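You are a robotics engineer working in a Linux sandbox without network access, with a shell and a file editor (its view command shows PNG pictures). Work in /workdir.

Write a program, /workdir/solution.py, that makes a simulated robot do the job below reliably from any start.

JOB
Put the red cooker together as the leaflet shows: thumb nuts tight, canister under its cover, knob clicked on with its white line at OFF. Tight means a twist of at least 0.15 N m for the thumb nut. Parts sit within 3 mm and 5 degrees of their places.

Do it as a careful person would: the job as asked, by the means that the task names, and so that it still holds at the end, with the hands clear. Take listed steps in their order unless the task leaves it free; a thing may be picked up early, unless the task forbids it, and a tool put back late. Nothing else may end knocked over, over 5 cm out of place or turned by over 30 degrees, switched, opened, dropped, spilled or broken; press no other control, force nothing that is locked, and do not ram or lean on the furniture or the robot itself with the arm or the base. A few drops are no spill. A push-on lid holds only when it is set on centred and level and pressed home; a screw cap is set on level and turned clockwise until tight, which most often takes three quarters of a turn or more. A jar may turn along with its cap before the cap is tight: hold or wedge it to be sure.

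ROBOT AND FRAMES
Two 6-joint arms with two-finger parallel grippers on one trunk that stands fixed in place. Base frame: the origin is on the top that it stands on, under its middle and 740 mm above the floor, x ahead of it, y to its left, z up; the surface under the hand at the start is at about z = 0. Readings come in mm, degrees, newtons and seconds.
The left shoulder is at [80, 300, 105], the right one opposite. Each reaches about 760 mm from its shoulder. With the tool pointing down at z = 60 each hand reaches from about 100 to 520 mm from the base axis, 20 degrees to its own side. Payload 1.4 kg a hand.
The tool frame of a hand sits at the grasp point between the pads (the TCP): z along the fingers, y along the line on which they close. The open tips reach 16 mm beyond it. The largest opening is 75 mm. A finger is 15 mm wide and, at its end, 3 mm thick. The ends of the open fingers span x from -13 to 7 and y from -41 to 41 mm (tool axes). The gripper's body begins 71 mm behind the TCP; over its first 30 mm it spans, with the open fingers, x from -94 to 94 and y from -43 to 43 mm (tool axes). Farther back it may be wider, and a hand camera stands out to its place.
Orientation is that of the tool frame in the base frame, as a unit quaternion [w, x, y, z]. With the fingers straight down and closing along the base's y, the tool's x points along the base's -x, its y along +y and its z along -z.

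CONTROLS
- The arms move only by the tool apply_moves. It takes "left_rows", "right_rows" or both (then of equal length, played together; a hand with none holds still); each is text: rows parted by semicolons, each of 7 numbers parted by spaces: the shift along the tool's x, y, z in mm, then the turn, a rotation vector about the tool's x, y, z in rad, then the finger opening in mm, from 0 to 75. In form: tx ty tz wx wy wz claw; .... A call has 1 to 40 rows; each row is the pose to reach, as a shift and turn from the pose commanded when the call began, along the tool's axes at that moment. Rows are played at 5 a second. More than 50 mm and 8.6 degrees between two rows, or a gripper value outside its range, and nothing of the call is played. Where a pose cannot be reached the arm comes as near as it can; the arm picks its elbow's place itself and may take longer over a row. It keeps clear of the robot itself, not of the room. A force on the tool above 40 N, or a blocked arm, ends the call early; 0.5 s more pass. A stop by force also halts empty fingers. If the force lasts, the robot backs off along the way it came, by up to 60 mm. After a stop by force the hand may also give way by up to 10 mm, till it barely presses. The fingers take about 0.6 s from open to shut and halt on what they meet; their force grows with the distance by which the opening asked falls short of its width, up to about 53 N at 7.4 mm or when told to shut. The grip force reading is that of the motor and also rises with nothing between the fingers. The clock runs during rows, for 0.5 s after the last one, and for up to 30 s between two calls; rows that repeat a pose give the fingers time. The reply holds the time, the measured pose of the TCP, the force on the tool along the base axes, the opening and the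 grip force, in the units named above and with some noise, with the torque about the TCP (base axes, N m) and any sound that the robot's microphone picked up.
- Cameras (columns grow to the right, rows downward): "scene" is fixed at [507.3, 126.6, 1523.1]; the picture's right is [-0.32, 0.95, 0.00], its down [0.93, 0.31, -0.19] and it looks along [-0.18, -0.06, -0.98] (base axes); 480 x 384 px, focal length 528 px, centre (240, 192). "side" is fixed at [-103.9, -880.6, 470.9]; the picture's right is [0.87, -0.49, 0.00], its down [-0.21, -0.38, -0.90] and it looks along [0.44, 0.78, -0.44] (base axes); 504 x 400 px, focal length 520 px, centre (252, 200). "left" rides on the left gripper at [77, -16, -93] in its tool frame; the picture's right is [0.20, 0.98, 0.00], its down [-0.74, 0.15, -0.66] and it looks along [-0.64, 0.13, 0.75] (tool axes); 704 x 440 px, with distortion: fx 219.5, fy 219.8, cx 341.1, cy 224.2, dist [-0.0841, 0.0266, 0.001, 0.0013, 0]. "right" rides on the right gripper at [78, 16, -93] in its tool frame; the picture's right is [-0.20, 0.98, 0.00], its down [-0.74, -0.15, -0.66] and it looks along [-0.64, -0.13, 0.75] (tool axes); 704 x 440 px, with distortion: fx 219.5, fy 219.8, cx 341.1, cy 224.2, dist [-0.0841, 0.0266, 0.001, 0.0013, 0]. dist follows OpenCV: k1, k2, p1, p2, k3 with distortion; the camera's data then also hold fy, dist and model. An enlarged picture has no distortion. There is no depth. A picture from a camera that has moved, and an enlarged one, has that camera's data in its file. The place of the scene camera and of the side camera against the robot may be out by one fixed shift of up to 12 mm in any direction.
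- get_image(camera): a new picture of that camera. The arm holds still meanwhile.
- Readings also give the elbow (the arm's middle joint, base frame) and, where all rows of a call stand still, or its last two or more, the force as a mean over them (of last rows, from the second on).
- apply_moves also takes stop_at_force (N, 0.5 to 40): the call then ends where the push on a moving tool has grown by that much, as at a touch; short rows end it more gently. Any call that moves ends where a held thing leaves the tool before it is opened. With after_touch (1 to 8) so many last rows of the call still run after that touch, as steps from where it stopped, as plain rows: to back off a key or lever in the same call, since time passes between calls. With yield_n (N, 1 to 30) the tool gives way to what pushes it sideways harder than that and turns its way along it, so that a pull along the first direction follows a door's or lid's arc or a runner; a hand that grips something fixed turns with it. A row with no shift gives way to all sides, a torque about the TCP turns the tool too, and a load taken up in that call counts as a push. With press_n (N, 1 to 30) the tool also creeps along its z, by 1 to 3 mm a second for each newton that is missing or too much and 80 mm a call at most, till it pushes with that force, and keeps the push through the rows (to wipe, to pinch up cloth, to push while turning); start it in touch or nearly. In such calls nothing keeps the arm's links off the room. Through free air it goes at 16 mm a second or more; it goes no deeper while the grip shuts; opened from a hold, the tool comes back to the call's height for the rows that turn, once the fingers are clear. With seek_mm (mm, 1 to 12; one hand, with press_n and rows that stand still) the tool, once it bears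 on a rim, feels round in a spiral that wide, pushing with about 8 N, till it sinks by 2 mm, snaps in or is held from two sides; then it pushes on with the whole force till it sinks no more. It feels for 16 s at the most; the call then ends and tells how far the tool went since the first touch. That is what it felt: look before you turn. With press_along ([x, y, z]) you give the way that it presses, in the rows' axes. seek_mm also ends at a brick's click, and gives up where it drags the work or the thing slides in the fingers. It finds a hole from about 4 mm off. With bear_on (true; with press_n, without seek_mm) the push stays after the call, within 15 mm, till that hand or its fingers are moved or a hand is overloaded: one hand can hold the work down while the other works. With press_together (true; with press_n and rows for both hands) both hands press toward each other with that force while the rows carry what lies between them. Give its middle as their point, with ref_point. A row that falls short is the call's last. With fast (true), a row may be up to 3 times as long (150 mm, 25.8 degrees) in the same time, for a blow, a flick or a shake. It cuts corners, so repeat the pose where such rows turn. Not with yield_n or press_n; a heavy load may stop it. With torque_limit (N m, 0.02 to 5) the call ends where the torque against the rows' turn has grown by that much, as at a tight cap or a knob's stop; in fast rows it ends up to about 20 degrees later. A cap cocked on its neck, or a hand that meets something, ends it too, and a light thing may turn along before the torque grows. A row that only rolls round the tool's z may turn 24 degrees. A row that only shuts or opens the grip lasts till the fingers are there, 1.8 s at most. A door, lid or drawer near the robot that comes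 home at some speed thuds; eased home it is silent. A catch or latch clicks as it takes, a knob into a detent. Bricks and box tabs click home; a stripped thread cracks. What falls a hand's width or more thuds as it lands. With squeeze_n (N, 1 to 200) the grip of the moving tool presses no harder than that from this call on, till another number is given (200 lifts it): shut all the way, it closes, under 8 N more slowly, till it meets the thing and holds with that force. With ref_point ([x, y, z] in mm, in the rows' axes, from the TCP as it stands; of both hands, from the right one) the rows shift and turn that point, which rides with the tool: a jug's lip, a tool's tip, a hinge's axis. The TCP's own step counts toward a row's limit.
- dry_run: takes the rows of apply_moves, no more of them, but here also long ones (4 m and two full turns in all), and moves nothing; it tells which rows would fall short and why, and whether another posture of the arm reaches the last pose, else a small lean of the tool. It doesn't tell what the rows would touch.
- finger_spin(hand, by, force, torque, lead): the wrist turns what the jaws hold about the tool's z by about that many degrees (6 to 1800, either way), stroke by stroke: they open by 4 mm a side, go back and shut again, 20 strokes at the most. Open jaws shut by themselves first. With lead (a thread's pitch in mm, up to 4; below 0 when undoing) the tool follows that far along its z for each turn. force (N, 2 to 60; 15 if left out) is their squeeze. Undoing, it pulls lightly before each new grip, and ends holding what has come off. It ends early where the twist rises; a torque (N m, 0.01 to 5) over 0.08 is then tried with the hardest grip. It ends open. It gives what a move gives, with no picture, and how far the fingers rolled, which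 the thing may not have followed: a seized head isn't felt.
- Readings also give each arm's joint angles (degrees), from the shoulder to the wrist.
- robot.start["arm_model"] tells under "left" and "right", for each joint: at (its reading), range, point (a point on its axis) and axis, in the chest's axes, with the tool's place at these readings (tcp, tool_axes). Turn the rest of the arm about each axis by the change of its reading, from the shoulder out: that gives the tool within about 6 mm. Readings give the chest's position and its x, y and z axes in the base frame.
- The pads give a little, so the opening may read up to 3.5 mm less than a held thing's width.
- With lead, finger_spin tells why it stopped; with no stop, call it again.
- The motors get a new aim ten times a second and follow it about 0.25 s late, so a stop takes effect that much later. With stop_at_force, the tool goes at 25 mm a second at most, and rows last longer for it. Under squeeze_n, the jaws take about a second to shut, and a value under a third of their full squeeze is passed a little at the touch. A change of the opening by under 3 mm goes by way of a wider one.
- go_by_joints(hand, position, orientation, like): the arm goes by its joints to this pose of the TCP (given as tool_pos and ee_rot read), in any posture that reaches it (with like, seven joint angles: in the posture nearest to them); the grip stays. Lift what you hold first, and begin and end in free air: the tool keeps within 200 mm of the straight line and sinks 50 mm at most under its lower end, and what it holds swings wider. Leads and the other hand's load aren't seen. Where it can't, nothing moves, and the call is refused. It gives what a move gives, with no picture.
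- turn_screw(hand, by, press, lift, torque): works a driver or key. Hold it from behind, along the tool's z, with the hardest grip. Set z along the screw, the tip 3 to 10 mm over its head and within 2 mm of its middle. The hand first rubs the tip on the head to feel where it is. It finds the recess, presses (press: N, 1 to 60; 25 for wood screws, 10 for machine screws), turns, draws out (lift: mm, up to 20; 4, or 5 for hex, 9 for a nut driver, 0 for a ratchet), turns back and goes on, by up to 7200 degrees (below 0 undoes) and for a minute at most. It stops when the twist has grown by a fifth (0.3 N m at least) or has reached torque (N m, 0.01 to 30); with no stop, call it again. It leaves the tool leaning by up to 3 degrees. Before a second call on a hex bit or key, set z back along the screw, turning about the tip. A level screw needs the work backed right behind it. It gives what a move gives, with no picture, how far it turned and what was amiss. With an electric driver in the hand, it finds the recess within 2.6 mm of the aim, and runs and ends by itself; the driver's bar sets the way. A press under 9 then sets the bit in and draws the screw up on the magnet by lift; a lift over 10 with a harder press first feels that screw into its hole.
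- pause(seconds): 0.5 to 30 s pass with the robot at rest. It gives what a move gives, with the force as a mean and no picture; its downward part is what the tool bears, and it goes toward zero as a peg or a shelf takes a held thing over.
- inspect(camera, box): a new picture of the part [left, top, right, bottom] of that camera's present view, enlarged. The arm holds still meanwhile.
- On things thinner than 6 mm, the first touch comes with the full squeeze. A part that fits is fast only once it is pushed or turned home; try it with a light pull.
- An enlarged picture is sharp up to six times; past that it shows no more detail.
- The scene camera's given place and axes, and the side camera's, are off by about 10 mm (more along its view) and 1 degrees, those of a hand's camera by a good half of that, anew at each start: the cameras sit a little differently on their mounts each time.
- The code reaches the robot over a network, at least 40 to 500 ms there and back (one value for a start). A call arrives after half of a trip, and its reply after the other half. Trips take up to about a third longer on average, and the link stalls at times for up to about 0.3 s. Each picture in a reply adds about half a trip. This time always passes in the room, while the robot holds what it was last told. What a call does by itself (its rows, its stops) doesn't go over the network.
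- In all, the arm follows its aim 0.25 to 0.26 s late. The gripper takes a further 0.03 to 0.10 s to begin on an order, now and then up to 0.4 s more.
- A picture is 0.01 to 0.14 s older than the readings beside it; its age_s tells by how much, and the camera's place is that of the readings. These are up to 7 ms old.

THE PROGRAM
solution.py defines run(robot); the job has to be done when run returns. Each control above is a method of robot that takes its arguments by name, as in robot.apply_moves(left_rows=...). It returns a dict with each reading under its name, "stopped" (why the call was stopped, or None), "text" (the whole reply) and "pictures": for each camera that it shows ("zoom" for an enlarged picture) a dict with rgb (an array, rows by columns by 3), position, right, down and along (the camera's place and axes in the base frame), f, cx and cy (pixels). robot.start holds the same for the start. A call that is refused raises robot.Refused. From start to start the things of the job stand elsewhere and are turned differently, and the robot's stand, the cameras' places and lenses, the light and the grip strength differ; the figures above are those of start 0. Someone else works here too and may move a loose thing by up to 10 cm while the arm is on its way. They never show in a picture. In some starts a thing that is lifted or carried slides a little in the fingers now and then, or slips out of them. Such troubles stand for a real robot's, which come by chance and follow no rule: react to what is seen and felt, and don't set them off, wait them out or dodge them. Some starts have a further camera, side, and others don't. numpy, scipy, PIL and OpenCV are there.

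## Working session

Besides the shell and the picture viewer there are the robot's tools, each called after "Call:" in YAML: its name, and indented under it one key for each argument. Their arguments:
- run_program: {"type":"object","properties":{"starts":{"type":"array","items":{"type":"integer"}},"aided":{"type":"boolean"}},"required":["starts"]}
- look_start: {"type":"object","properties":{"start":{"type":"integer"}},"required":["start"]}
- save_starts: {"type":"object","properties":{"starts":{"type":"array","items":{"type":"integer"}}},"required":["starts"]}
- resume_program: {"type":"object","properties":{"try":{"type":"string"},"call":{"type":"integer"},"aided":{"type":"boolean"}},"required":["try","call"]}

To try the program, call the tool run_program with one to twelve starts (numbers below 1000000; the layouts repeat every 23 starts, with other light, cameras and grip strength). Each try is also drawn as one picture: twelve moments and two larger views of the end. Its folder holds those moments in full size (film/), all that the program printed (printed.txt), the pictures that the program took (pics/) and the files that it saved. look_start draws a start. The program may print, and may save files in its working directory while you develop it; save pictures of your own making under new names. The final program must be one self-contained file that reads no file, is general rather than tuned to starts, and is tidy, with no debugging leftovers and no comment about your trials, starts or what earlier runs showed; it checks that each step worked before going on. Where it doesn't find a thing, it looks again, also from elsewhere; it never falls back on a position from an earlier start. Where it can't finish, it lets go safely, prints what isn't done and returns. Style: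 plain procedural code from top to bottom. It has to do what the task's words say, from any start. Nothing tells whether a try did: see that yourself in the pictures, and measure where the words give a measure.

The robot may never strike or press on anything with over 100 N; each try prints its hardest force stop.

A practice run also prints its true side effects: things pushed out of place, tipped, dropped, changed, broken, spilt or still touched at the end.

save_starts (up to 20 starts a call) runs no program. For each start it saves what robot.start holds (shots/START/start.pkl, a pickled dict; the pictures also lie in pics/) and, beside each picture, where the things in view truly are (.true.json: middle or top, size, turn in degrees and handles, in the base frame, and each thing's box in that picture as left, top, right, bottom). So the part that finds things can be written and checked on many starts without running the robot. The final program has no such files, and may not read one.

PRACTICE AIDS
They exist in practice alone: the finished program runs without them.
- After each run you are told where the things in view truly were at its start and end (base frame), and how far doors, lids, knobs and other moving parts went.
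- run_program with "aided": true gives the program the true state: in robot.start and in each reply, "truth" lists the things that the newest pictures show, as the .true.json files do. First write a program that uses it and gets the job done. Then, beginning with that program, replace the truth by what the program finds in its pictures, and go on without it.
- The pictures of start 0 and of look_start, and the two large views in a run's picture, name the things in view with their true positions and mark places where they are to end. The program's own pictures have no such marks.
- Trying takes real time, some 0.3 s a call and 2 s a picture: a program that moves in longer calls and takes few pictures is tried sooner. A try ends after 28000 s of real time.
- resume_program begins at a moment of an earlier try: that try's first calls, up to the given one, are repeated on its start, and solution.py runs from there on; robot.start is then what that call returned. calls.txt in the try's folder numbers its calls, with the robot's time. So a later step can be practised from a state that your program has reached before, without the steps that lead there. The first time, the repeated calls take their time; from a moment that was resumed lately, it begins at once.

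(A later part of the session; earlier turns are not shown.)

View /workdir/tmp/a.png

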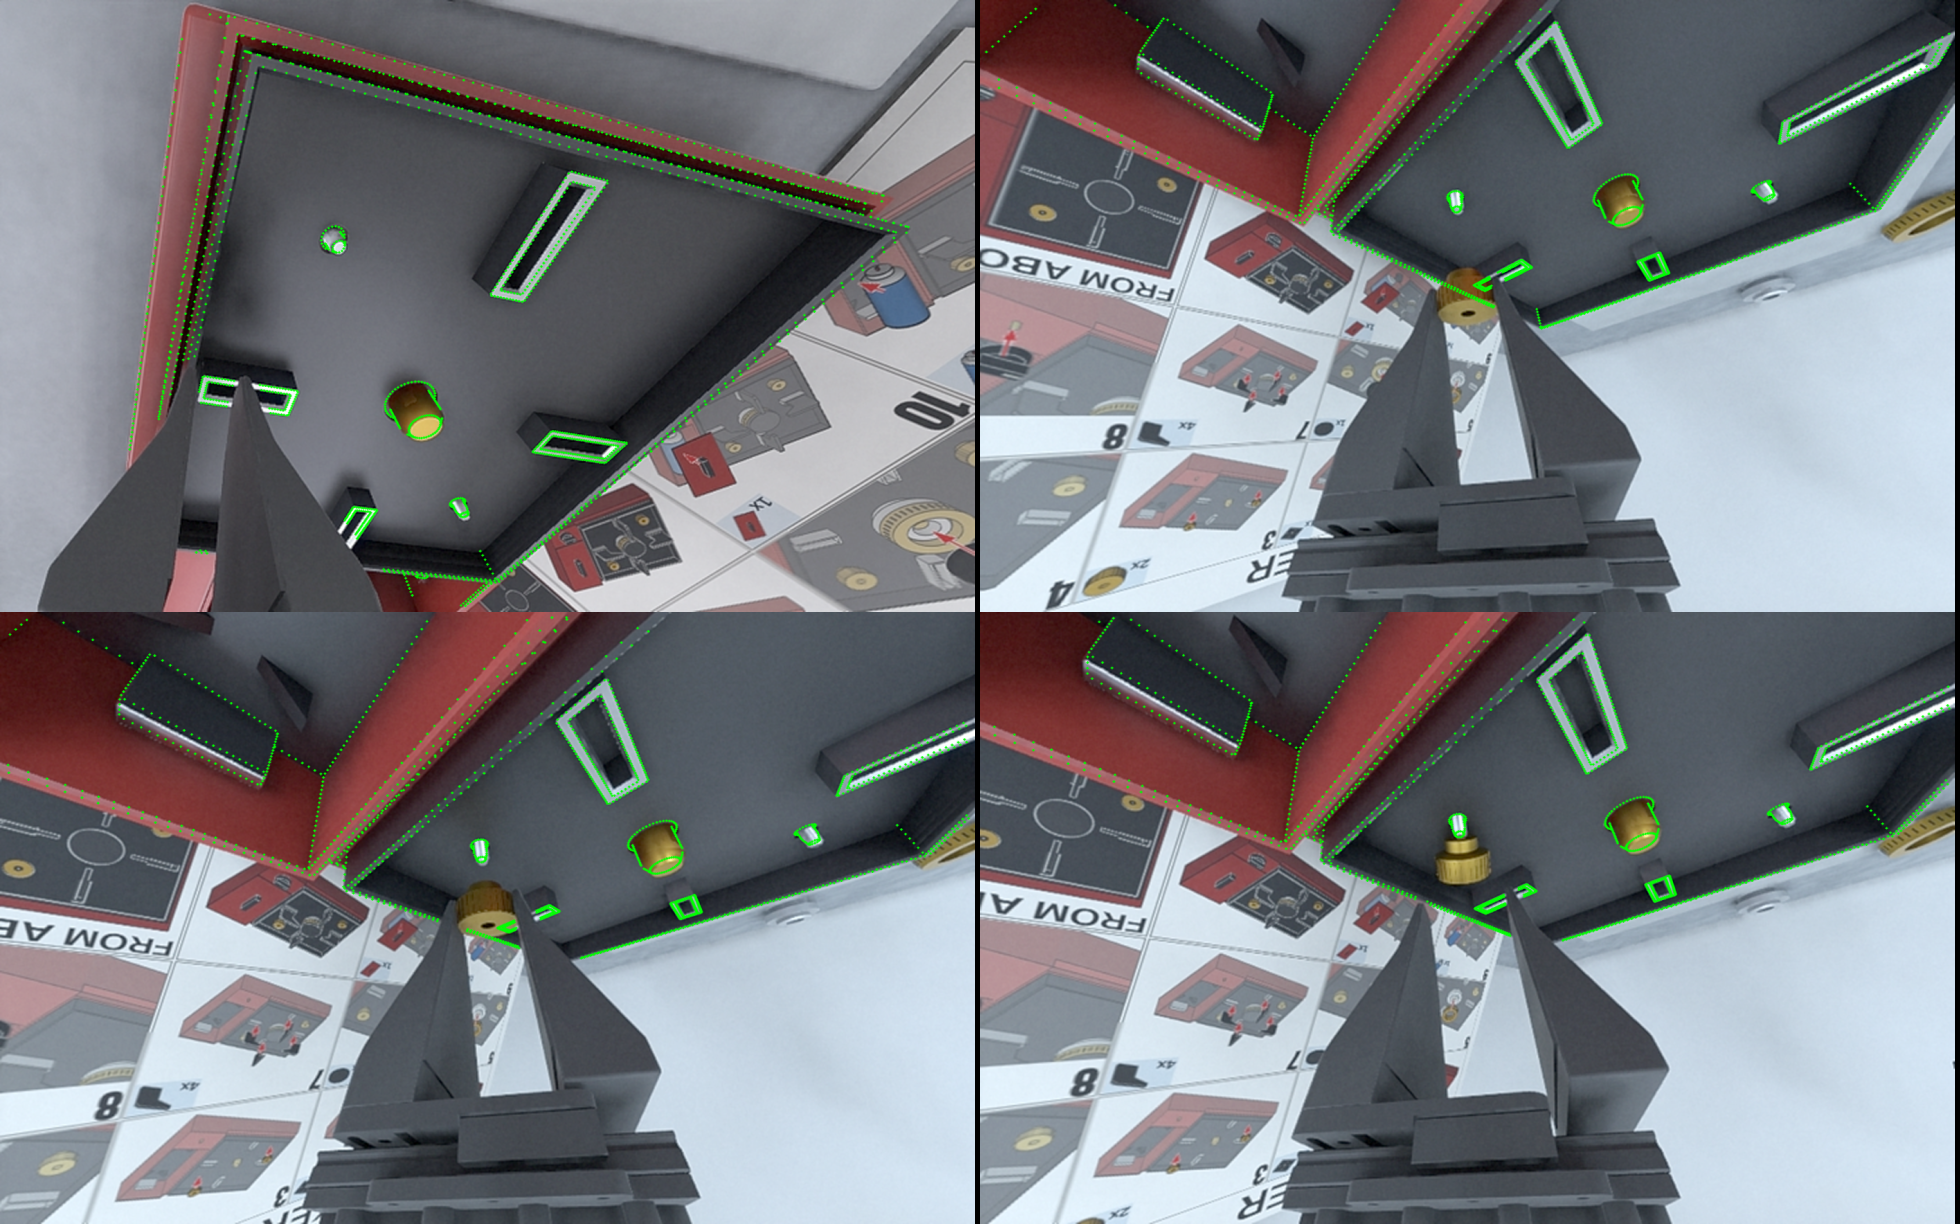

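```bash
cd /workdir && ls && wc -l src/*.py dev/*.py && cat build.sh && cat src/a_geom.py src/b_fit.py
```

```text
build.sh
dev
pics
runs
shots
solution.py
src
start0
tmp
   203 src/a_geom.py
   122 src/b_fit.py
   132 src/c_parts.py
    89 src/d_arm.py
    93 src/e_room.py
   170 src/f_move.py
   173 src/g_look.py
   154 src/i_plan.py
   224 src/j_job.py
   101 dev/ba.py
    57 dev/dv.py
    24 dev/e1.py
    36 dev/e2.py
    34 dev/e3.py
    30 dev/e4.py
    13 dev/e5.py
    24 dev/e6.py
    20 dev/ed.py
    22 dev/f1.py
    22 dev/f10.py
    19 dev/f2.py
    20 dev/f3.py
     6 dev/f4.py
    38 dev/f5.py
    10 dev/f6.py
    18 dev/f7.py
    14 dev/f8.py
    43 dev/f9.py
     7 dev/g1.py
    35 dev/g2.py
     7 dev/g3.py
    15 dev/g4.py
    27 dev/k1.py
     9 dev/k2.py
    13 dev/k3.py
    15 dev/mont.py
    18 dev/ov.py
    50 dev/x0.py
    80 dev/z_debug.py
  2187 total
#!/bin/bash
# build.sh final | build.sh [run call [experiment.py]]
cd /workdir; cat src/[a-y]_*.py > solution.py
[ "$1" = final ] && exit
cat dev/z_debug.py >> solution.py
if [ -n "$2" ]; then echo "RESUME = ('$1', $2)" >> solution.py; else echo "RESUME = None" >> solution.py; fi
[ -n "$3" ] && cat dev/$3 >> solution.py
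python3 -c "import solution"
"""Puts the red table cooker together in the order of its leaflet.

Every part has an edge model that is fitted to the pictures. The scene camera finds the parts,
the hand cameras guide each grip and each insertion, and every step is checked by sight.
Lengths are in mm, angles in degrees unless they are part of a twist, poses are 4 x 4 matrices.
"""
import heapq
from types import SimpleNamespace as Record

import cv2
import numpy as np
from scipy.optimize import least_squares
from scipy.spatial import ConvexHull
from scipy.spatial.transform import Rotation

cv2.setNumThreads(1)


# ---------------------------------------------------------------- poses

EYE = np.eye(4)
UP = np.array([0.0, 0.0, 1.0])


def shift(x=0.0, y=0.0, z=0.0):
    T = EYE.copy()
    T[:3, 3] = x, y, z
    return T


def turn(axis, degrees):
    """The turn about coordinate axis 0, 1 or 2."""
    c, s = np.cos(np.radians(degrees)), np.sin(np.radians(degrees))
    i, j = (axis + 1) % 3, (axis + 2) % 3
    T = EYE.copy()
    T[i, i], T[i, j], T[j, i], T[j, j] = c, -s, s, c
    return T


def from_twist(v):
    """The pose for a shift v[:3] and a rotation vector v[3:] in radians."""
    T = shift(*v[:3])
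    T[:3, :3] = cv2.Rodrigues(np.array(v[3:6], float))[0]
    return T


def to_twist(T):
    return np.r_[T[:3, 3], Rotation.from_matrix(T[:3, :3]).as_rotvec()]


def inv(T):
    out = EYE.copy()
    out[:3, :3] = T[:3, :3].T
    out[:3, 3] = -T[:3, :3].T @ T[:3, 3]
    return out


def carry(T, points):
    return np.asarray(points, float) @ T[:3, :3].T + T[:3, 3]


def norm(v):
    return np.linalg.norm(v, axis=-1)


def unit(v):
    return v / np.maximum(norm(v), 1e-9)[..., None]


def wrap(degrees, period=360.0):
    return (degrees + period / 2) % period - period / 2


def yaw_of(T):
    return np.degrees(np.arctan2(T[1, 0] - T[0, 1], T[0, 0] + T[1, 1]))


def tilt_of(T):
    return np.degrees(np.arccos(np.clip(T[2, 2], -1, 1)))


def angle_of(T):
    return np.degrees(np.arccos(np.clip((np.trace(T[:3, :3]) - 1) / 2, -1, 1)))


def swing(a, b):
    """The shortest turn that takes direction a to direction b."""
    axis = np.cross(a, b)
    return from_twist(np.r_[0, 0, 0, unit(axis) * np.arctan2(norm(axis), np.dot(a, b))])


# ---------------------------------------------------------------- edge models
# A model holds points on its sharp edges with their directions and spacings, its cones (whose
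# outline depends on the eye) and convex hulls that hide what lies behind them. An edge is "lit"
# (1 or -1) if its left or right side is known to be the brighter one.

def model(points=(), ways=(), steps=0.0, lit=0.0, cones=(), hulls=()):
    points = np.reshape(points, (-1, 3))
    each = np.ones(len(points))
    return Record(points=points, ways=np.reshape(ways, (-1, 3)), steps=steps * each, lit=lit * each,
                  cones=list(cones), hulls=list(hulls))


def merge(*models):
    arrays = [np.concatenate([getattr(m, key) for m in models]) for key in ('points', 'ways', 'steps', 'lit')]
    return model(*arrays, [c for m in models for c in m.cones], [h for m in models for h in m.hulls])


def moved(m, T):
    back = inv(T)
    return model(carry(T, m.points), m.ways @ T[:3, :3].T, m.steps, m.lit,
                 [(T @ c[0], *c[1:]) for c in m.cones], [h @ back for h in m.hulls])


def line(a, b, step, lit=0):
    a, b = np.array(a, float), np.array(b, float)
    n = max(1, round(norm(b - a) / step))
    along = (np.arange(n)[:, None] + 0.5) / n
    return model(a + along * (b - a), np.tile(unit(b - a), (n, 1)), step, lit)


def loop(outline, z, step, lit=0):
    return merge(*[line([*a, z], [*b, z], step, lit) for a, b in zip(outline, np.roll(outline, -1, 0))])


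def solid(outline, z0, z1):
    """A prism without edges, over a convex outline that runs counter-clockwise."""
    a = np.array(outline, float)
    out = unit(np.roll(a, -1, 0) - a) @ [[0, -1], [1, 0]]
    sides = np.c_[out, np.zeros(len(a)), -(out * a).sum(1)]
    return model(hulls=[np.r_[sides, [[0, 0, 1, -z1], [0, 0, -1, z0]]]])


def cage(outline, z0, z1, step):
    return merge(loop(outline, z0, step), loop(outline, z1, step), *[line([*p, z0], [*p, z1], step) for p in outline])


def prism(outline, z0, z1, step):
    return merge(solid(outline, z0, z1), cage(outline, z0, z1, step))


def rect(x0, x1, y0, y1):
    return [(x0, y0), (x1, y0), (x1, y1), (x0, y1)]


def walls(x0, x1, y0, y1, thick, z0, z1, step):
    """Four walls inside a rectangle."""
    inner = x0 + thick, x1 - thick, y0 + thick, y1 - thick
    sides = (x0, inner[0], y0, y1), (inner[1], x1, y0, y1), (x0, x1, y0, inner[2]), (x0, x1, inner[3], y1)
    return merge(cage(rect(x0, x1, y0, y1), z0, z1, step), cage(rect(*inner), z0, z1, step),
                 *[solid(rect(*side), z0, z1) for side in sides])


def circle(r, z, step):
    n = max(8, round(2 * np.pi * r / step))
    a = np.arange(n) * 2 * np.pi / n
    return model(np.c_[r * np.cos(a), r * np.sin(a), np.full(n, z)], np.c_[-np.sin(a), np.cos(a), np.zeros(n)], step)


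def cone(r0, z0, r1, z1, step, rims=(0, 1)):
    a = np.arange(20) * np.pi / 10
    slope = (r1 - r0) / (z1 - z0)
    sides = np.c_[np.cos(a), np.sin(a), np.full(20, -slope), np.full(20, slope * z0 - 0.987 * r0)]
    body = model(cones=[(EYE, r0, z0, r1, z1, step)], hulls=[np.r_[sides, [[0, 0, 1, -z1], [0, 0, -1, z0]]]])
    return merge(body, *[circle(*((r0, z0), (r1, z1))[k], step) for k in rims])


def hull(points):
    return model(hulls=[np.unique(ConvexHull(points).equations.round(6), axis=0)])


def rounded(x0, x1, y0, y1, z0, z1, r, step):
    """A box with rounded edges: these show only where they form its outline."""
    middle, half = np.array([x0 + x1, y0 + y1, z0 + z1]) / 2, np.array([x1 - x0, y1 - y0, z1 - z0]) / 2 - r
    signs = np.array([[x, y, z] for x in (-1, 1) for y in (-1, 1) for z in (-1, 1)])
    box = hull([middle + s * (half + r * axis) for s in signs for axis in np.eye(3)])
    box.cones = [(shift(*(middle + s * half)) @ swing(UP, np.eye(3)[k]), r, 0, r, 2 * half[k], step)
                 for k in range(3) for s in signs if s[k] < 0 and (k == 2 or s[2] > 0)]
    return box


def edges_from(m, eye):
    """The model's sharp edges together with its cones' outlines as seen from the eye."""
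    lines = [m]
    for T, r0, z0, r1, z1, step in m.cones:
        x, y, z = carry(inv(T), eye)
        ratio = (r0 + (r1 - r0) * (z - z0) / (z1 - z0)) / max(np.hypot(x, y), 1e-6)
        if abs(ratio) < 1:
            for a in np.arctan2(y, x) + np.arccos(ratio) * np.array([1, -1]):
                ends = carry(T, [[r * np.cos(a), r * np.sin(a), h] for r, h in ((r0, z0), (r1, z1))])
                lines.append(line(*ends, step))
    return merge(*lines)


def hidden(hulls, points, eye, skin=0.15):
    """Which points lie behind one of the hulls."""
    out = np.zeros(len(points), bool)
    for planes in hulls:
        a = planes[:, :3] @ points.T + planes[:, 3:] + skin
        b = (planes[:, :3] @ eye + planes[:, 3] + skin)[:, None]
        t = a / (a - b + 1e-12)
        out |= np.where(a > b, t, 0).max(0, initial=0) < np.where(a <= b, t, 1).min(0, initial=1)
    return out


# ---------------------------------------------------------------- pictures and model fitting

def make_view(picture):
    """A picture without distortion, with the camera's pose as the robot gives it."""
    T = shift(*picture['position'])
    T[:3, :3] = Rotation.from_matrix(np.c_[picture['right'], picture['down'], picture['along']]).as_matrix()
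    rgb = np.ascontiguousarray(picture['rgb'])
    return Record(rgb=rgb, T=T, f=picture['f'], centre=np.array([picture['cx'], picture['cy']]) - 0.5,
                  size=np.array(rgb.shape[1::-1]), slopes={})


def project(view, points):
    """Pixels of points given in the camera's frame."""
    return view.centre + view.f * points[..., :2] / np.maximum(points[..., 2:], 1e-3)


def slopes(view, blur):
    """Per pixel: the colour gradient's outer product in units of the grain, and the brightness gradient."""
    if blur not in view.slopes:
        smooth = cv2.GaussianBlur(np.sqrt(view.rgb.astype(np.float32) + 4), (0, 0), blur)
        gx, gy = cv2.Scharr(smooth, -1, 1, 0), cv2.Scharr(smooth, -1, 0, 1)
        ones = np.ones((1, 3), np.float32)
        tensor = cv2.merge([cv2.transform(a * b, ones) for a, b in ((gx, gx), (gx, gy), (gy, gy))])
        grain = np.median(tensor[::3, ::3, 0] + tensor[::3, ::3, 2]) + (0.6 / blur) ** 2
        view.slopes[blur] = tensor / np.float32(grain), cv2.merge([cv2.transform(g, ones) for g in (gx, gy)])
    return view.slopes[blur]


def edge_strength(view, blur, pixels, normals, lit):
    """How steep the picture is across each normal at the pixels, and how well that marks an edge (0 to 1)."""
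    t, g = [cv2.remap(layer, pixels.astype(np.float32), None, cv2.INTER_LINEAR) for layer in slopes(view, blur)]
    nx, ny = normals[:, :1].astype(np.float32), normals[:, 1:].astype(np.float32)
    across = np.maximum(t[..., 0] * nx * nx + 2 * t[..., 1] * nx * ny + t[..., 2] * ny * ny, 0)
    aligned = np.square(np.square(across / (t[..., 0] + t[..., 2] + 1e-6)))
    right_way = lit[:, None] * (g[..., 0] * nx + g[..., 1] * ny) <= 0
    return np.sqrt(across), across / (across + 25) * aligned * right_way


def visible_edges(view, m, T, blockers=()):
    """The edge points of a model at pose T in the camera's frame that show, past the blockers' hulls."""
    eye = inv(T)[:3, 3]
    e = edges_from(m, eye)
    seen = carry(T, e.points)
    pixels = project(view, seen)
    along = project(view, seen + 0.1 * e.ways @ T[:3, :3].T) - pixels
    k = np.flatnonzero((seen[:, 2] > 25) & (pixels > 3).all(1) & (pixels < view.size - 4).all(1))
    k = k[~hidden(m.hulls, e.points[k], eye)]
    k = k[~hidden(blockers, seen[k], np.zeros(3))]
    return Record(points=e.points[k], pixels=pixels[k], normals=unit(along[k]) @ [[0, 1], [-1, 0]],
                  weights=np.minimum(1, 10 * norm(along[k]) * e.steps[k] / 4), lit=e.lit[k])


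def edge_peaks(view, edges, reach, blur):
    """The best few edges in the picture across each model edge: their offsets in pixels and their worth."""
    spacing = max(1.0, blur * 0.7)
    offsets = np.arange(-np.ceil(reach / spacing) - 1, np.ceil(reach / spacing) + 2) * spacing
    steep, worth = edge_strength(view, blur, edges.pixels[:, None] + offsets[:, None] * edges.normals[:, None],
                                 edges.normals, edges.lit)
    before, here, after = steep[:, :-2], steep[:, 1:-1], steep[:, 2:]
    worth = worth[:, 1:-1] * ((here > before) & (here >= after))
    places = offsets[1:-1] + spacing * np.clip(0.5 * (after - before) / (2 * here - before - after + 1e-6), -1, 1)
    best = np.argsort(-worth, axis=1)[:, :4]
    return np.take_along_axis(places, best, 1), np.take_along_axis(worth, best, 1)


def match(view, m, T, blockers=(), reach=1.5):
    """The share of the model's visible edges that the picture confirms."""
    edges = visible_edges(view, m, T, blockers)
    if len(edges.points) < 8:
        return 0.0
    places, worth = edge_peaks(view, edges, 2 * reach, 1.2)
    return float(np.average((worth * np.exp(-0.5 * (places / reach) ** 2)).max(1), weights=edges.weights))


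def slide(view, m, T, reach, blockers=(), count=1):
    """Swing the model about the camera, by up to reach pixels, to where its edges match best."""
    edges = visible_edges(view, m, T, blockers)
    if len(edges.points) < 8:
        return [(0.0, T)]
    blur = 1.2 if reach <= 24 else 2.0 if reach <= 60 else 3.5
    grid = np.arange(-(reach // (1.3 * blur)), reach // (1.3 * blur) + 1) * 1.3 * blur
    shifts = np.stack(np.meshgrid(grid, grid), -1).reshape(-1, 2)
    k = np.unique(np.linspace(0, len(edges.points) - 1, 250).astype(int))
    worth = edge_strength(view, blur, edges.pixels[k, None] + shifts, edges.normals[k], edges.lit[k])[1]
    scores = (edges.weights[k] @ worth / edges.weights[k].sum()).reshape(len(grid), -1)
    peaks = np.where(scores >= cv2.dilate(scores, np.ones((3, 3))), scores, 0).ravel()
    middle = edges.pixels.mean(0) - view.centre
    return [(peaks[i], swing(np.r_[middle, view.f], np.r_[middle + shifts[i], view.f]) @ T)
            for i in np.argsort(-peaks)[:count]]


def stiffness(mm, degrees):
    """The information matrix of a twist known to within so many mm and degrees (one value or three of each)."""
    return np.diag(np.r_[np.ones(3) * mm, np.radians(np.ones(3) * degrees)] ** -2.0)


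def refine(view, m, T, reaches=(12, 6, 3), blockers=(), prior=None, trust=None):
    """Fit the model's pose in the camera's frame to the edges. Gives the pose and its information matrix."""
    prior = T if prior is None else prior
    trust = stiffness(20, 10) if trust is None else trust
    normal_matrix = np.zeros((6, 6))
    for reach in reaches:
        edges = visible_edges(view, m, T, blockers)
        if len(edges.points) < 8:
            break
        places, worth = edge_peaks(view, edges, reach, 2.0 if reach > 8 else 1.2)
        for spread in reach * np.array([0.6, 0.5, 0.4, 0.33, 0.28]):
            seen = carry(T, edges.points)
            misses = places - ((project(view, seen) - edges.pixels) * edges.normals).sum(1)[:, None]
            votes = worth * np.exp(-0.5 * (misses / spread) ** 2)
            total = votes.sum(1)
            miss = (votes * misses).sum(1) / (total + 1e-9)
            weight = edges.weights * total / (total + 0.25) / (1.5 + spread) ** 2
            pull = view.f / seen[:, 2:] * np.c_[edges.normals, -(edges.normals * seen[:, :2]).sum(1) / seen[:, 2]]
            pull = pull @ T[:3, :3]
            J = np.c_[pull, np.cross(edges.points, pull)]
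            normal_matrix = J.T @ (J * weight[:, None])
            T = T @ from_twist(np.linalg.solve(normal_matrix + trust,
                                               J.T @ (weight * miss) + trust @ to_twist(inv(T) @ prior)))
    return T, normal_matrix
```

```bash
cd /workdir && cat src/c_parts.py src/d_arm.py src/e_room.py
```

```text
# ---------------------------------------------------------------- the parts

DECK = 60.0
FLOOR = DECK + 1.6
STUDS = [(62, 62), (-62, -62)]
BAY = shift(158.8, 30.7)
SPINDLE = shift(159, -93)
ROUND = 15


def peg(r, z0, z1, tip_r, taper):
    return merge(cone(r, z0, r, z1 - taper, 1, (0,)), cone(r, z1 - taper, tip_r, z1, 1, (1,)))


def cooker_shape():
    yoke = [prism(rect(x0, x1, -66.7, -61.8), 8.4, z, 2)
            for x0, x1, z in ((-27.6, -17.7, 40.7), (-17.7, 17.7, 20.7), (17.7, 27.6, 40.7))]
    bay = merge(walls(-46.7, 46.7, -90.9, 90.9, 3.4, 8.4, 69.3, 3), prism(rect(-19.8, 19.8, 79.2, 87.5), 8.4, 35.6, 2), *yoke)
    valve = merge(rounded(-47.1, 46.6, -30, 32.9, 6, 70.4, 5.2, 3), peg(3, 70.4, 80.1, 1.8, 2.8),
                  loop([(-30, -5.1), (-23, 0), (-30, 5.1)], 70.6, 1))
    return merge(rounded(-110.7, 112, -122.6, 122.6, 6, DECK, 5.2, 3),
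                 walls(-111.1, 111.1, -111.1, 111.1, 3.1, DECK, 65.4, 3), peg(9, DECK, 79.3, 6.5, 4.4),
                 *[moved(peg(3, DECK, 70, 2, 3.8), shift(*xy)) for xy in STUDS], moved(bay, BAY), moved(valve, SPINDLE))


def pan_shape():
    outer = rect(58.5, 97.6, -6.6, 6.6)
    socket = merge(solid(outer, 1.6, 17.1), loop(outer, 17.1, 1.2, 1), loop(rect(60.8, 95.3, -4.2, 4.2), 17.1, 1.2, -1))
    return merge(walls(-105, 105, -105, 105, 2, 0, 22, 3), solid(rect(-105, 105, -105, 105), 0, 1.6), circle(11, 1.6, 1.5),
                 *[moved(circle(4, 1.6, 1.2), shift(*xy)) for xy in STUDS],
                 *[moved(socket, turn(2, a)) for a in (0, 90, 180, 270)])


def nut_shape():
    return merge(cone(13, 7.2, 13, 18, 1), cone(7.7, 0, 7.7, 7.2, 1), circle(3.25, 18, 0.7), circle(3.25, 0, 0.7))


def base_shape():
    return merge(cone(22.1, 0, 22.1, 9, 1.5), cone(28, 9, 28, 18, 1.5), cone(18, 18, 18, 23.5, 1.5),
                 cone(18, 23.5, 16.5, 25, 1.5, (1,)), circle(9.5, 25, 1.2), circle(9.5, 0, 1.2))


def ring_shape():
    return merge(cone(29, 0, 29, 14, 1.5), circle(18.55, 14, 1.5), circle(18.55, 0, 1.5))


def cap_shape():
    return merge(cone(17.5, 0, 17.5, 8.5, 1.5), cone(29, 8.5, 29, 16, 1.5))


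def prong_shape():
    blade = prism([(-2, 0), (26, 0), (28, 2), (28, 46), (22, 52), (-4, 52), (-4, 2)], -2.9, 2.9, 1.2)
    arm = prism([(-28, 44), (-4, 31), (-4, 52), (-28, 52)], -2.9, 2.9, 1.2)
    m = merge(blade, arm)
    real = (abs(m.points[:, 0] + 4) > 0.1) | (m.points[:, 1] < 31)
    return moved(model(m.points[real], m.ways[real], 1.2, hulls=m.hulls), turn(0, 90))


def knob_shape():
    return merge(cone(19, 0, 16, 11.2, 1.2), rounded(-17.9, 17.9, -5.8, 5.8, 9.2, 26.2, 2.5, 1),
                 loop(rect(-17, -3, -1.5, 1.5), 26.4, 0.6, 1))


def canister_shape():
    return moved(merge(cone(25, -45.7, 25, 70.4, 2), cone(25, 70.4, 24, 77.5, 2, ()), circle(25, 37.9, 2), circle(25, 54.4, 2),
                       cone(25, -48.5, 25, -45.7, 2, ()), cone(18.2, -58.5, 25, -48.5, 2, ()),
                       cone(15.2, -69.4, 15.2, -58.5, 1.5, (0,)), cone(2, -77.5, 2, -69.4, 1)), turn(0, -90))


def cover_shape():
    return merge(prism(rect(-47, 47, -91, 91), 6, 8.4, 3), solid(rect(-42, 42, -86, 86), 0, 6),
                 rounded(-5.8, 5.8, -27.8, 27.8, 7.4, 26, 3, 1.2))


def all_round(T, step):
    return [turn(2, a) @ T for a in range(0, 360, step)]


def both_ways(*poses):
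    return [T @ turn(2, a) for T in poses for a in (0, 180)]


def grip_at(pinch, lean):
    """The tool's pose with the pads' middle at the pinch, closing along its y, the tips equally low at any lean."""
    T = turn(1, 180 - lean) @ shift(1, 0, -9.5)
    lowest = carry(T, [[6.1, 0, 15.2], [0.5, 0, 16], [-5.1, 0, 15.2]])[:, 2].min()
    return pinch @ shift(z=-6.5 - lowest) @ T


def kind(name, shape, paint, period, play=0.0, entry=0.0, pinches=()):
    """What is known of a part. Turned about its z by the period it looks the same.

    The fingers open by play to let go of it. Lowered to within entry of its seat, it begins to engage.
    Its pinches come in groups with its width there, the best group first.
    """
    middle = (shape.points.min(0) + shape.points.max(0)) / 2
    grips = [(grip_at(pinch, lean), width, ((lean - 8) / 22) ** 2 + rank)
             for rank, (width, group) in enumerate(pinches) for pinch in group for lean in range(-25, 46, 5)]
    return Record(name=name, shape=shape, paint=paint, period=period, play=play, entry=entry,
                  middle=middle, radius=norm(shape.points - middle).max(), spins=np.array(all_round(EYE, period)),
                  corners=shape.points[ConvexHull(shape.points).vertices], grips=np.array([g[0] for g in grips]),
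                  widths=np.array([g[1] for g in grips]), dislike=np.array([g[2] for g in grips]))


ACROSS = turn(2, 90)
COOKER = kind('cooker', cooker_shape(), 'red', 360)
BOARD = kind('board', prism(rect(-170, 170, -130, 130), 0, 8, 5), 'grey', 180)
PAN = kind('drip pan', pan_shape(), 'black', 180, 12, 20,
           [(2, both_ways(*[turn(2, a) @ shift(x, 104, 14.5) for a in (0, 90) for x in (-26, 26)]))])
NUT = kind('thumb nut', nut_shape(), 'brass', ROUND, 10, 9, [(26, [shift(z=13)])])
BASE = kind('burner base', base_shape(), 'grey', ROUND, 12, 18, [(56, [shift(z=13.5)])])
RING = kind('flame ring', ring_shape(), 'brass', ROUND, 12, 7, [(58, [shift(z=9.5)])])
CAP = kind('burner cap', cap_shape(), 'black', ROUND, 12, 9, [(58, [shift(z=14.5)])])
PRONG = kind('pot prong', prong_shape(), 'black', 360, 14, 16, [(5.8, both_ways(shift(11, 0, 38)))])
KNOB = kind('control knob', knob_shape(), 'black', 360, 14, 10,
            [(11.6, both_ways(shift(z=20))), (35.8, both_ways(shift(z=20) @ ACROSS))])
CANISTER = kind('gas canister', canister_shape(), 'blue', 360, 6, 28,
                [(50, both_ways(*[shift(0, y, 2) @ ACROSS for y in ys])) for ys in ([8], [-20, 36])])
COVER = kind('canister cover', cover_shape(), 'red', 180, 14, 7, [(11.6, [shift(z=18) @ ACROSS]), (55.6, [shift(z=18)])])

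# The steps of the leaflet: each part with its seats in the cooker's frame.
STEPS = [(PAN, [shift(z=DECK)]),
         (NUT, [shift(*xy, FLOOR) for xy in STUDS]),
         (BASE, [shift(z=FLOOR)]),
         (RING, [shift(z=FLOOR + 18)]),
         (CAP, [shift(z=FLOOR + 23.5)]),
         (PRONG, all_round(shift(66, 0, FLOOR), 90)),
         (KNOB, [SPINDLE @ shift(z=71)]),
         (CANISTER, [BAY @ shift(z=35)]),
         (COVER, [BAY @ shift(z=63.5)])]


# ---------------------------------------------------------------- the arms' kinematics and bulk

LOWEST = np.array([-148.0, -88, 14, -88, 2, -118])
HIGHEST = np.array([148.0, 118, 175, 88, 178, 118])


def links(side, q):
    """The frames of the shoulder, the elbow, the forearm's end, the wrist and the tool. Side is 1 (left) or -1."""
    shoulder = shift(60, 300 * side, 105) @ turn(2, -side * q[0]) @ shift(20) @ turn(1, q[1])
    elbow = shoulder @ shift(z=264) @ turn(1, q[2])
    forearm = elbow @ shift(-60, 0, 245) @ turn(1, q[3])
    wrist = forearm @ shift(z=73.3) @ turn(0, -side * (q[4] - 90))
    return shoulder, elbow, forearm, wrist, wrist @ turn(2, -side * q[5]) @ shift(44, 0, 167)


def joints_for(side, T):
    """The joint angles for one tool pose or a stack of them. Beyond reach the elbow's angle leaves its range."""
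    x, y, z = np.moveaxis(T[..., :3, 3] - T[..., :3, :3] @ [44, 0, 167] - [60, 300 * side, 105], -1, 0)
    bearing = np.arctan2(y, x)
    cos, sin = np.cos(bearing)[..., None], np.sin(bearing)[..., None]
    out, across = cos * T[..., 0, :3] + sin * T[..., 1, :3], cos * T[..., 1, :3] - sin * T[..., 0, :3]
    pitch = np.arctan2(out[..., 2], T[..., 2, 2]) % (2 * np.pi)
    r, h = np.hypot(x, y) - 20 - 73.3 * np.sin(pitch), z - 73.3 * np.cos(pitch)
    stretch = (r * r + h * h - 264 ** 2 - 252.24 ** 2) / (2 * 264 * 252.24)
    bend = np.arccos(np.clip(stretch, -1, 1))
    lift = np.arctan2(r, h) - np.arctan2(252.24 * np.sin(bend), 264 + 252.24 * np.cos(bend))
    elbow = bend + np.arctan2(60, 245) - np.maximum(stretch - 1, 0)
    return np.degrees(np.stack([-side * bearing, lift, elbow, pitch - lift - elbow,
                                np.pi / 2 + side * np.arcsin(np.clip(across[..., 2], -1, 1)),
                                -side * np.arctan2(across[..., 0], across[..., 1])], -1))


def finger_edges(gap):
    corners = [((6.1, 0, 15.4), (6.5, 0, -12)), ((6.1, 0, 15.4), (-5.1, 0, 15.3)), ((-5.1, 0, 15.3), (-21, 0, -4.9)),
               ((6.5, 2.95, 15.4), (6.8, 7.7, -11.8)), ((6.8, 7.7, -11.8), (7.1, 19.4, -40))]
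    return merge(*[line(*(np.array(pair) + [0, gap / 2, 0]) * [1, s, 1], 0.8) for pair in corners for s in (1, -1)])


def finger_hulls(gap):
    """The fingers and the gripper's body, a little oversize, as things that hide others."""
    tip = np.array([[x, y, z] for z, back, thick in ((17, -7, 4), (-13, -29, 9)) for x in (back, 8) for y in (-1, thick)])
    root = np.array([[x, y, z] for z, back, thick in ((-11, -27, 9), (-60, -90, 31)) for x in (back, 8) for y in (-1, thick)])
    return merge(*[hull((piece + [0, gap / 2, 0]) * [1, s, 1]) for piece in (tip, root) for s in (1, -1)],
                 solid(rect(-110, 12, -gap / 2 - 34, gap / 2 + 34), -100, -55))


def beads(a, b, count):
    """Balls (x, y, z, radius) in a row."""
    return np.linspace(a, b, count)


def hand_balls(side, gap):
    finger = np.r_[beads([4.3, 1.6, 13.5, 2.5], [2, 4, -12, 5], 6), beads([0, 6, -23, 7], [-4, 12, -50, 13], 3),
                   beads([-3.6, 1.6, 13.5, 2.5], [-32, 6, -28, 7], 9), beads([-44, 9, -38, 10], [-95, 11, -56, 13], 5),
                   beads([-5, 13, -63, 15], [-65, 13, -63, 15], 3)]
    finger[:, 1] += gap / 2
    body = [[x, y, -82, 24] for x in (-15, -44, -73) for y in (-22, 22)]
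    return np.r_[finger, finger * [1, -1, 1, 1], body, beads([-44, 0, -110, 38], [-44, 0, -190, 38], 3),
                 beads([10, -5 * side, -116, 16], [82, -16 * side, -99, 25], 3)]


def placed_balls(T, balls):
    return np.c_[carry(T, balls[:, :3]), balls[:, 3]]


def arm_balls(side, q, hand):
    """Balls that cover the foot and the upper arm, the forearm, and the hand."""
    shoulder, elbow, forearm, _, tool = links(side, q)
    return (np.r_[beads([60, 300 * side, 20, 42], [60, 300 * side, 60, 42], 2),
                  placed_balls(shoulder, np.r_[[[0, 0, 0, 47]], beads([0, 0, 40, 37], [0, 0, 264, 37], 7)])],
            np.r_[placed_balls(elbow, beads([-50, 0, 0, 45], [-60, 0, 245, 40], 6)),
                  placed_balls(forearm, np.array([[-68.0, 0, 66, 48]]))],
            placed_balls(tool, hand))


def bundle(hulls):
    """Convex hulls packed for clearance."""
    return np.concatenate(hulls), np.cumsum([0] + [len(h) for h in hulls[:-1]])


def clearance(balls, packed):
    planes, firsts = packed
    return (np.maximum.reduceat(planes[:, :3] @ balls[:, :3].T + planes[:, 3:], firsts) - balls[:, 3]).min()


def separation(a, b):
    return (norm(a[:, None, :3] - b[:, :3]) - a[:, 3:] - b[:, 3]).min()


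# ---------------------------------------------------------------- what is known of the room

cell = Record()


class Setback(Exception):
    """A step did not work out and has to be taken again."""


def make_arm(name, side):
    """Offsets are the true joint angles less the read ones; aim is what the motors were last told."""
    return Record(name=name, side=side, offsets=np.zeros(6), read=np.zeros(6), aim=np.zeros(6), sag=np.zeros(6),
                  want=np.zeros(6), meant=np.zeros(6), drift=np.zeros(6), in_step=False, gap=75.0, held=None, grip=EYE, given_mount=EYE, mount=EYE)


def make_thing(kind, T):
    """Once a thing is mounted, its place holds its pose in the cooker's frame."""
    return Record(kind=kind, T=T, place=None)


def other(arm):
    return cell.arms[arm is cell.arms[0]]


def angles(arm):
    return arm.read + arm.offsets


def tool(arm):
    return links(arm.side, angles(arm))[-1]


def middle_of(thing):
    return carry(thing.T, thing.kind.middle)


def hulls_at(m, T, swell=0.0):
    return [planes @ inv(T) - [0, 0, 0, swell] for planes in m.hulls]


def leaflet():
    """The space behind the cooker where the leaflet leans."""
    y = middle_of(cell.cooker)[1]
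    return hull([[x, y + dy, z] for dy in (-235, 235) for x, z in ((530, 0), (900, 0), (730, 275), (900, 275))])


def fence():
    """The table, the camera's pole, the arms' foot plates, the leaflet, and the walls behind and to the left."""
    fixed = [model(hulls=[np.array([[0, 0, 1, 3.0]])]), solid(rect(-200, 60, -60, 60), 0, 900),
             *[solid(rect(20, 100, y - 102, y + 102), 0, 8) for y in (300, -300)]]
    if cell.cooker is None:
        return merge(*fixed).hulls
    spots = np.array([middle_of(thing) for thing in cell.things])
    back, left = max(725, spots[:, 0].max() + 60), max(middle_of(cell.cooker)[1] + 580, spots[:, 1].max() + 60)
    return merge(*fixed, leaflet()).hulls + [np.array([[-1, 0, 0, back]]), np.array([[0, -1, 0, left]])]


def obstacles(without=(), extra=()):
    """All that a hand must keep off. Loose things are given a wider berth."""
    hulls = fence() + cell.fixtures + list(extra)
    for thing in cell.things:
        if not any(thing is t for t in (*without, *[arm.held for arm in cell.arms])):
            exact = thing.kind is COOKER or thing.kind is BOARD or thing.place is not None
            hulls += hulls_at(thing.kind.shape, thing.T, 0 if exact else 3)
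    return bundle(hulls)


def leeway(arm, q):
    """How far each joint stays from the ends of its range."""
    return np.minimum(q - arm.offsets - LOWEST, HIGHEST - q + arm.offsets)


def room(arm, q, hand, packed):
    """The least distance from the arm to the obstacles, and to the robot itself."""
    foot, forearm, balls = arm_balls(arm.side, q, hand)
    moving = np.r_[forearm, balls]
    mate = other(arm)
    apart = separation(moving, np.concatenate(arm_balls(mate.side, angles(mate), hand_balls(mate.side, mate.gap)))[::2])
    told = arm_balls(arm.side, q - arm.offsets, hand)
    return (clearance(np.r_[foot[-2:], moving], packed),
            min(separation(foot, balls), separation(told[0], told[2]), apart - 25))


def bulk(arm):
    """Balls that cover the hand and what it holds."""
    hand = hand_balls(arm.side, max(arm.gap, cell.reply[arm.name + '_finger_gap']))
    if arm.held is None:
        return hand
    points = arm.held.kind.shape.points
    points = carry(arm.grip, points[::len(points) // 70 + 1])
    return np.r_[hand, np.c_[points, np.full(len(points), 2.0)]]
```

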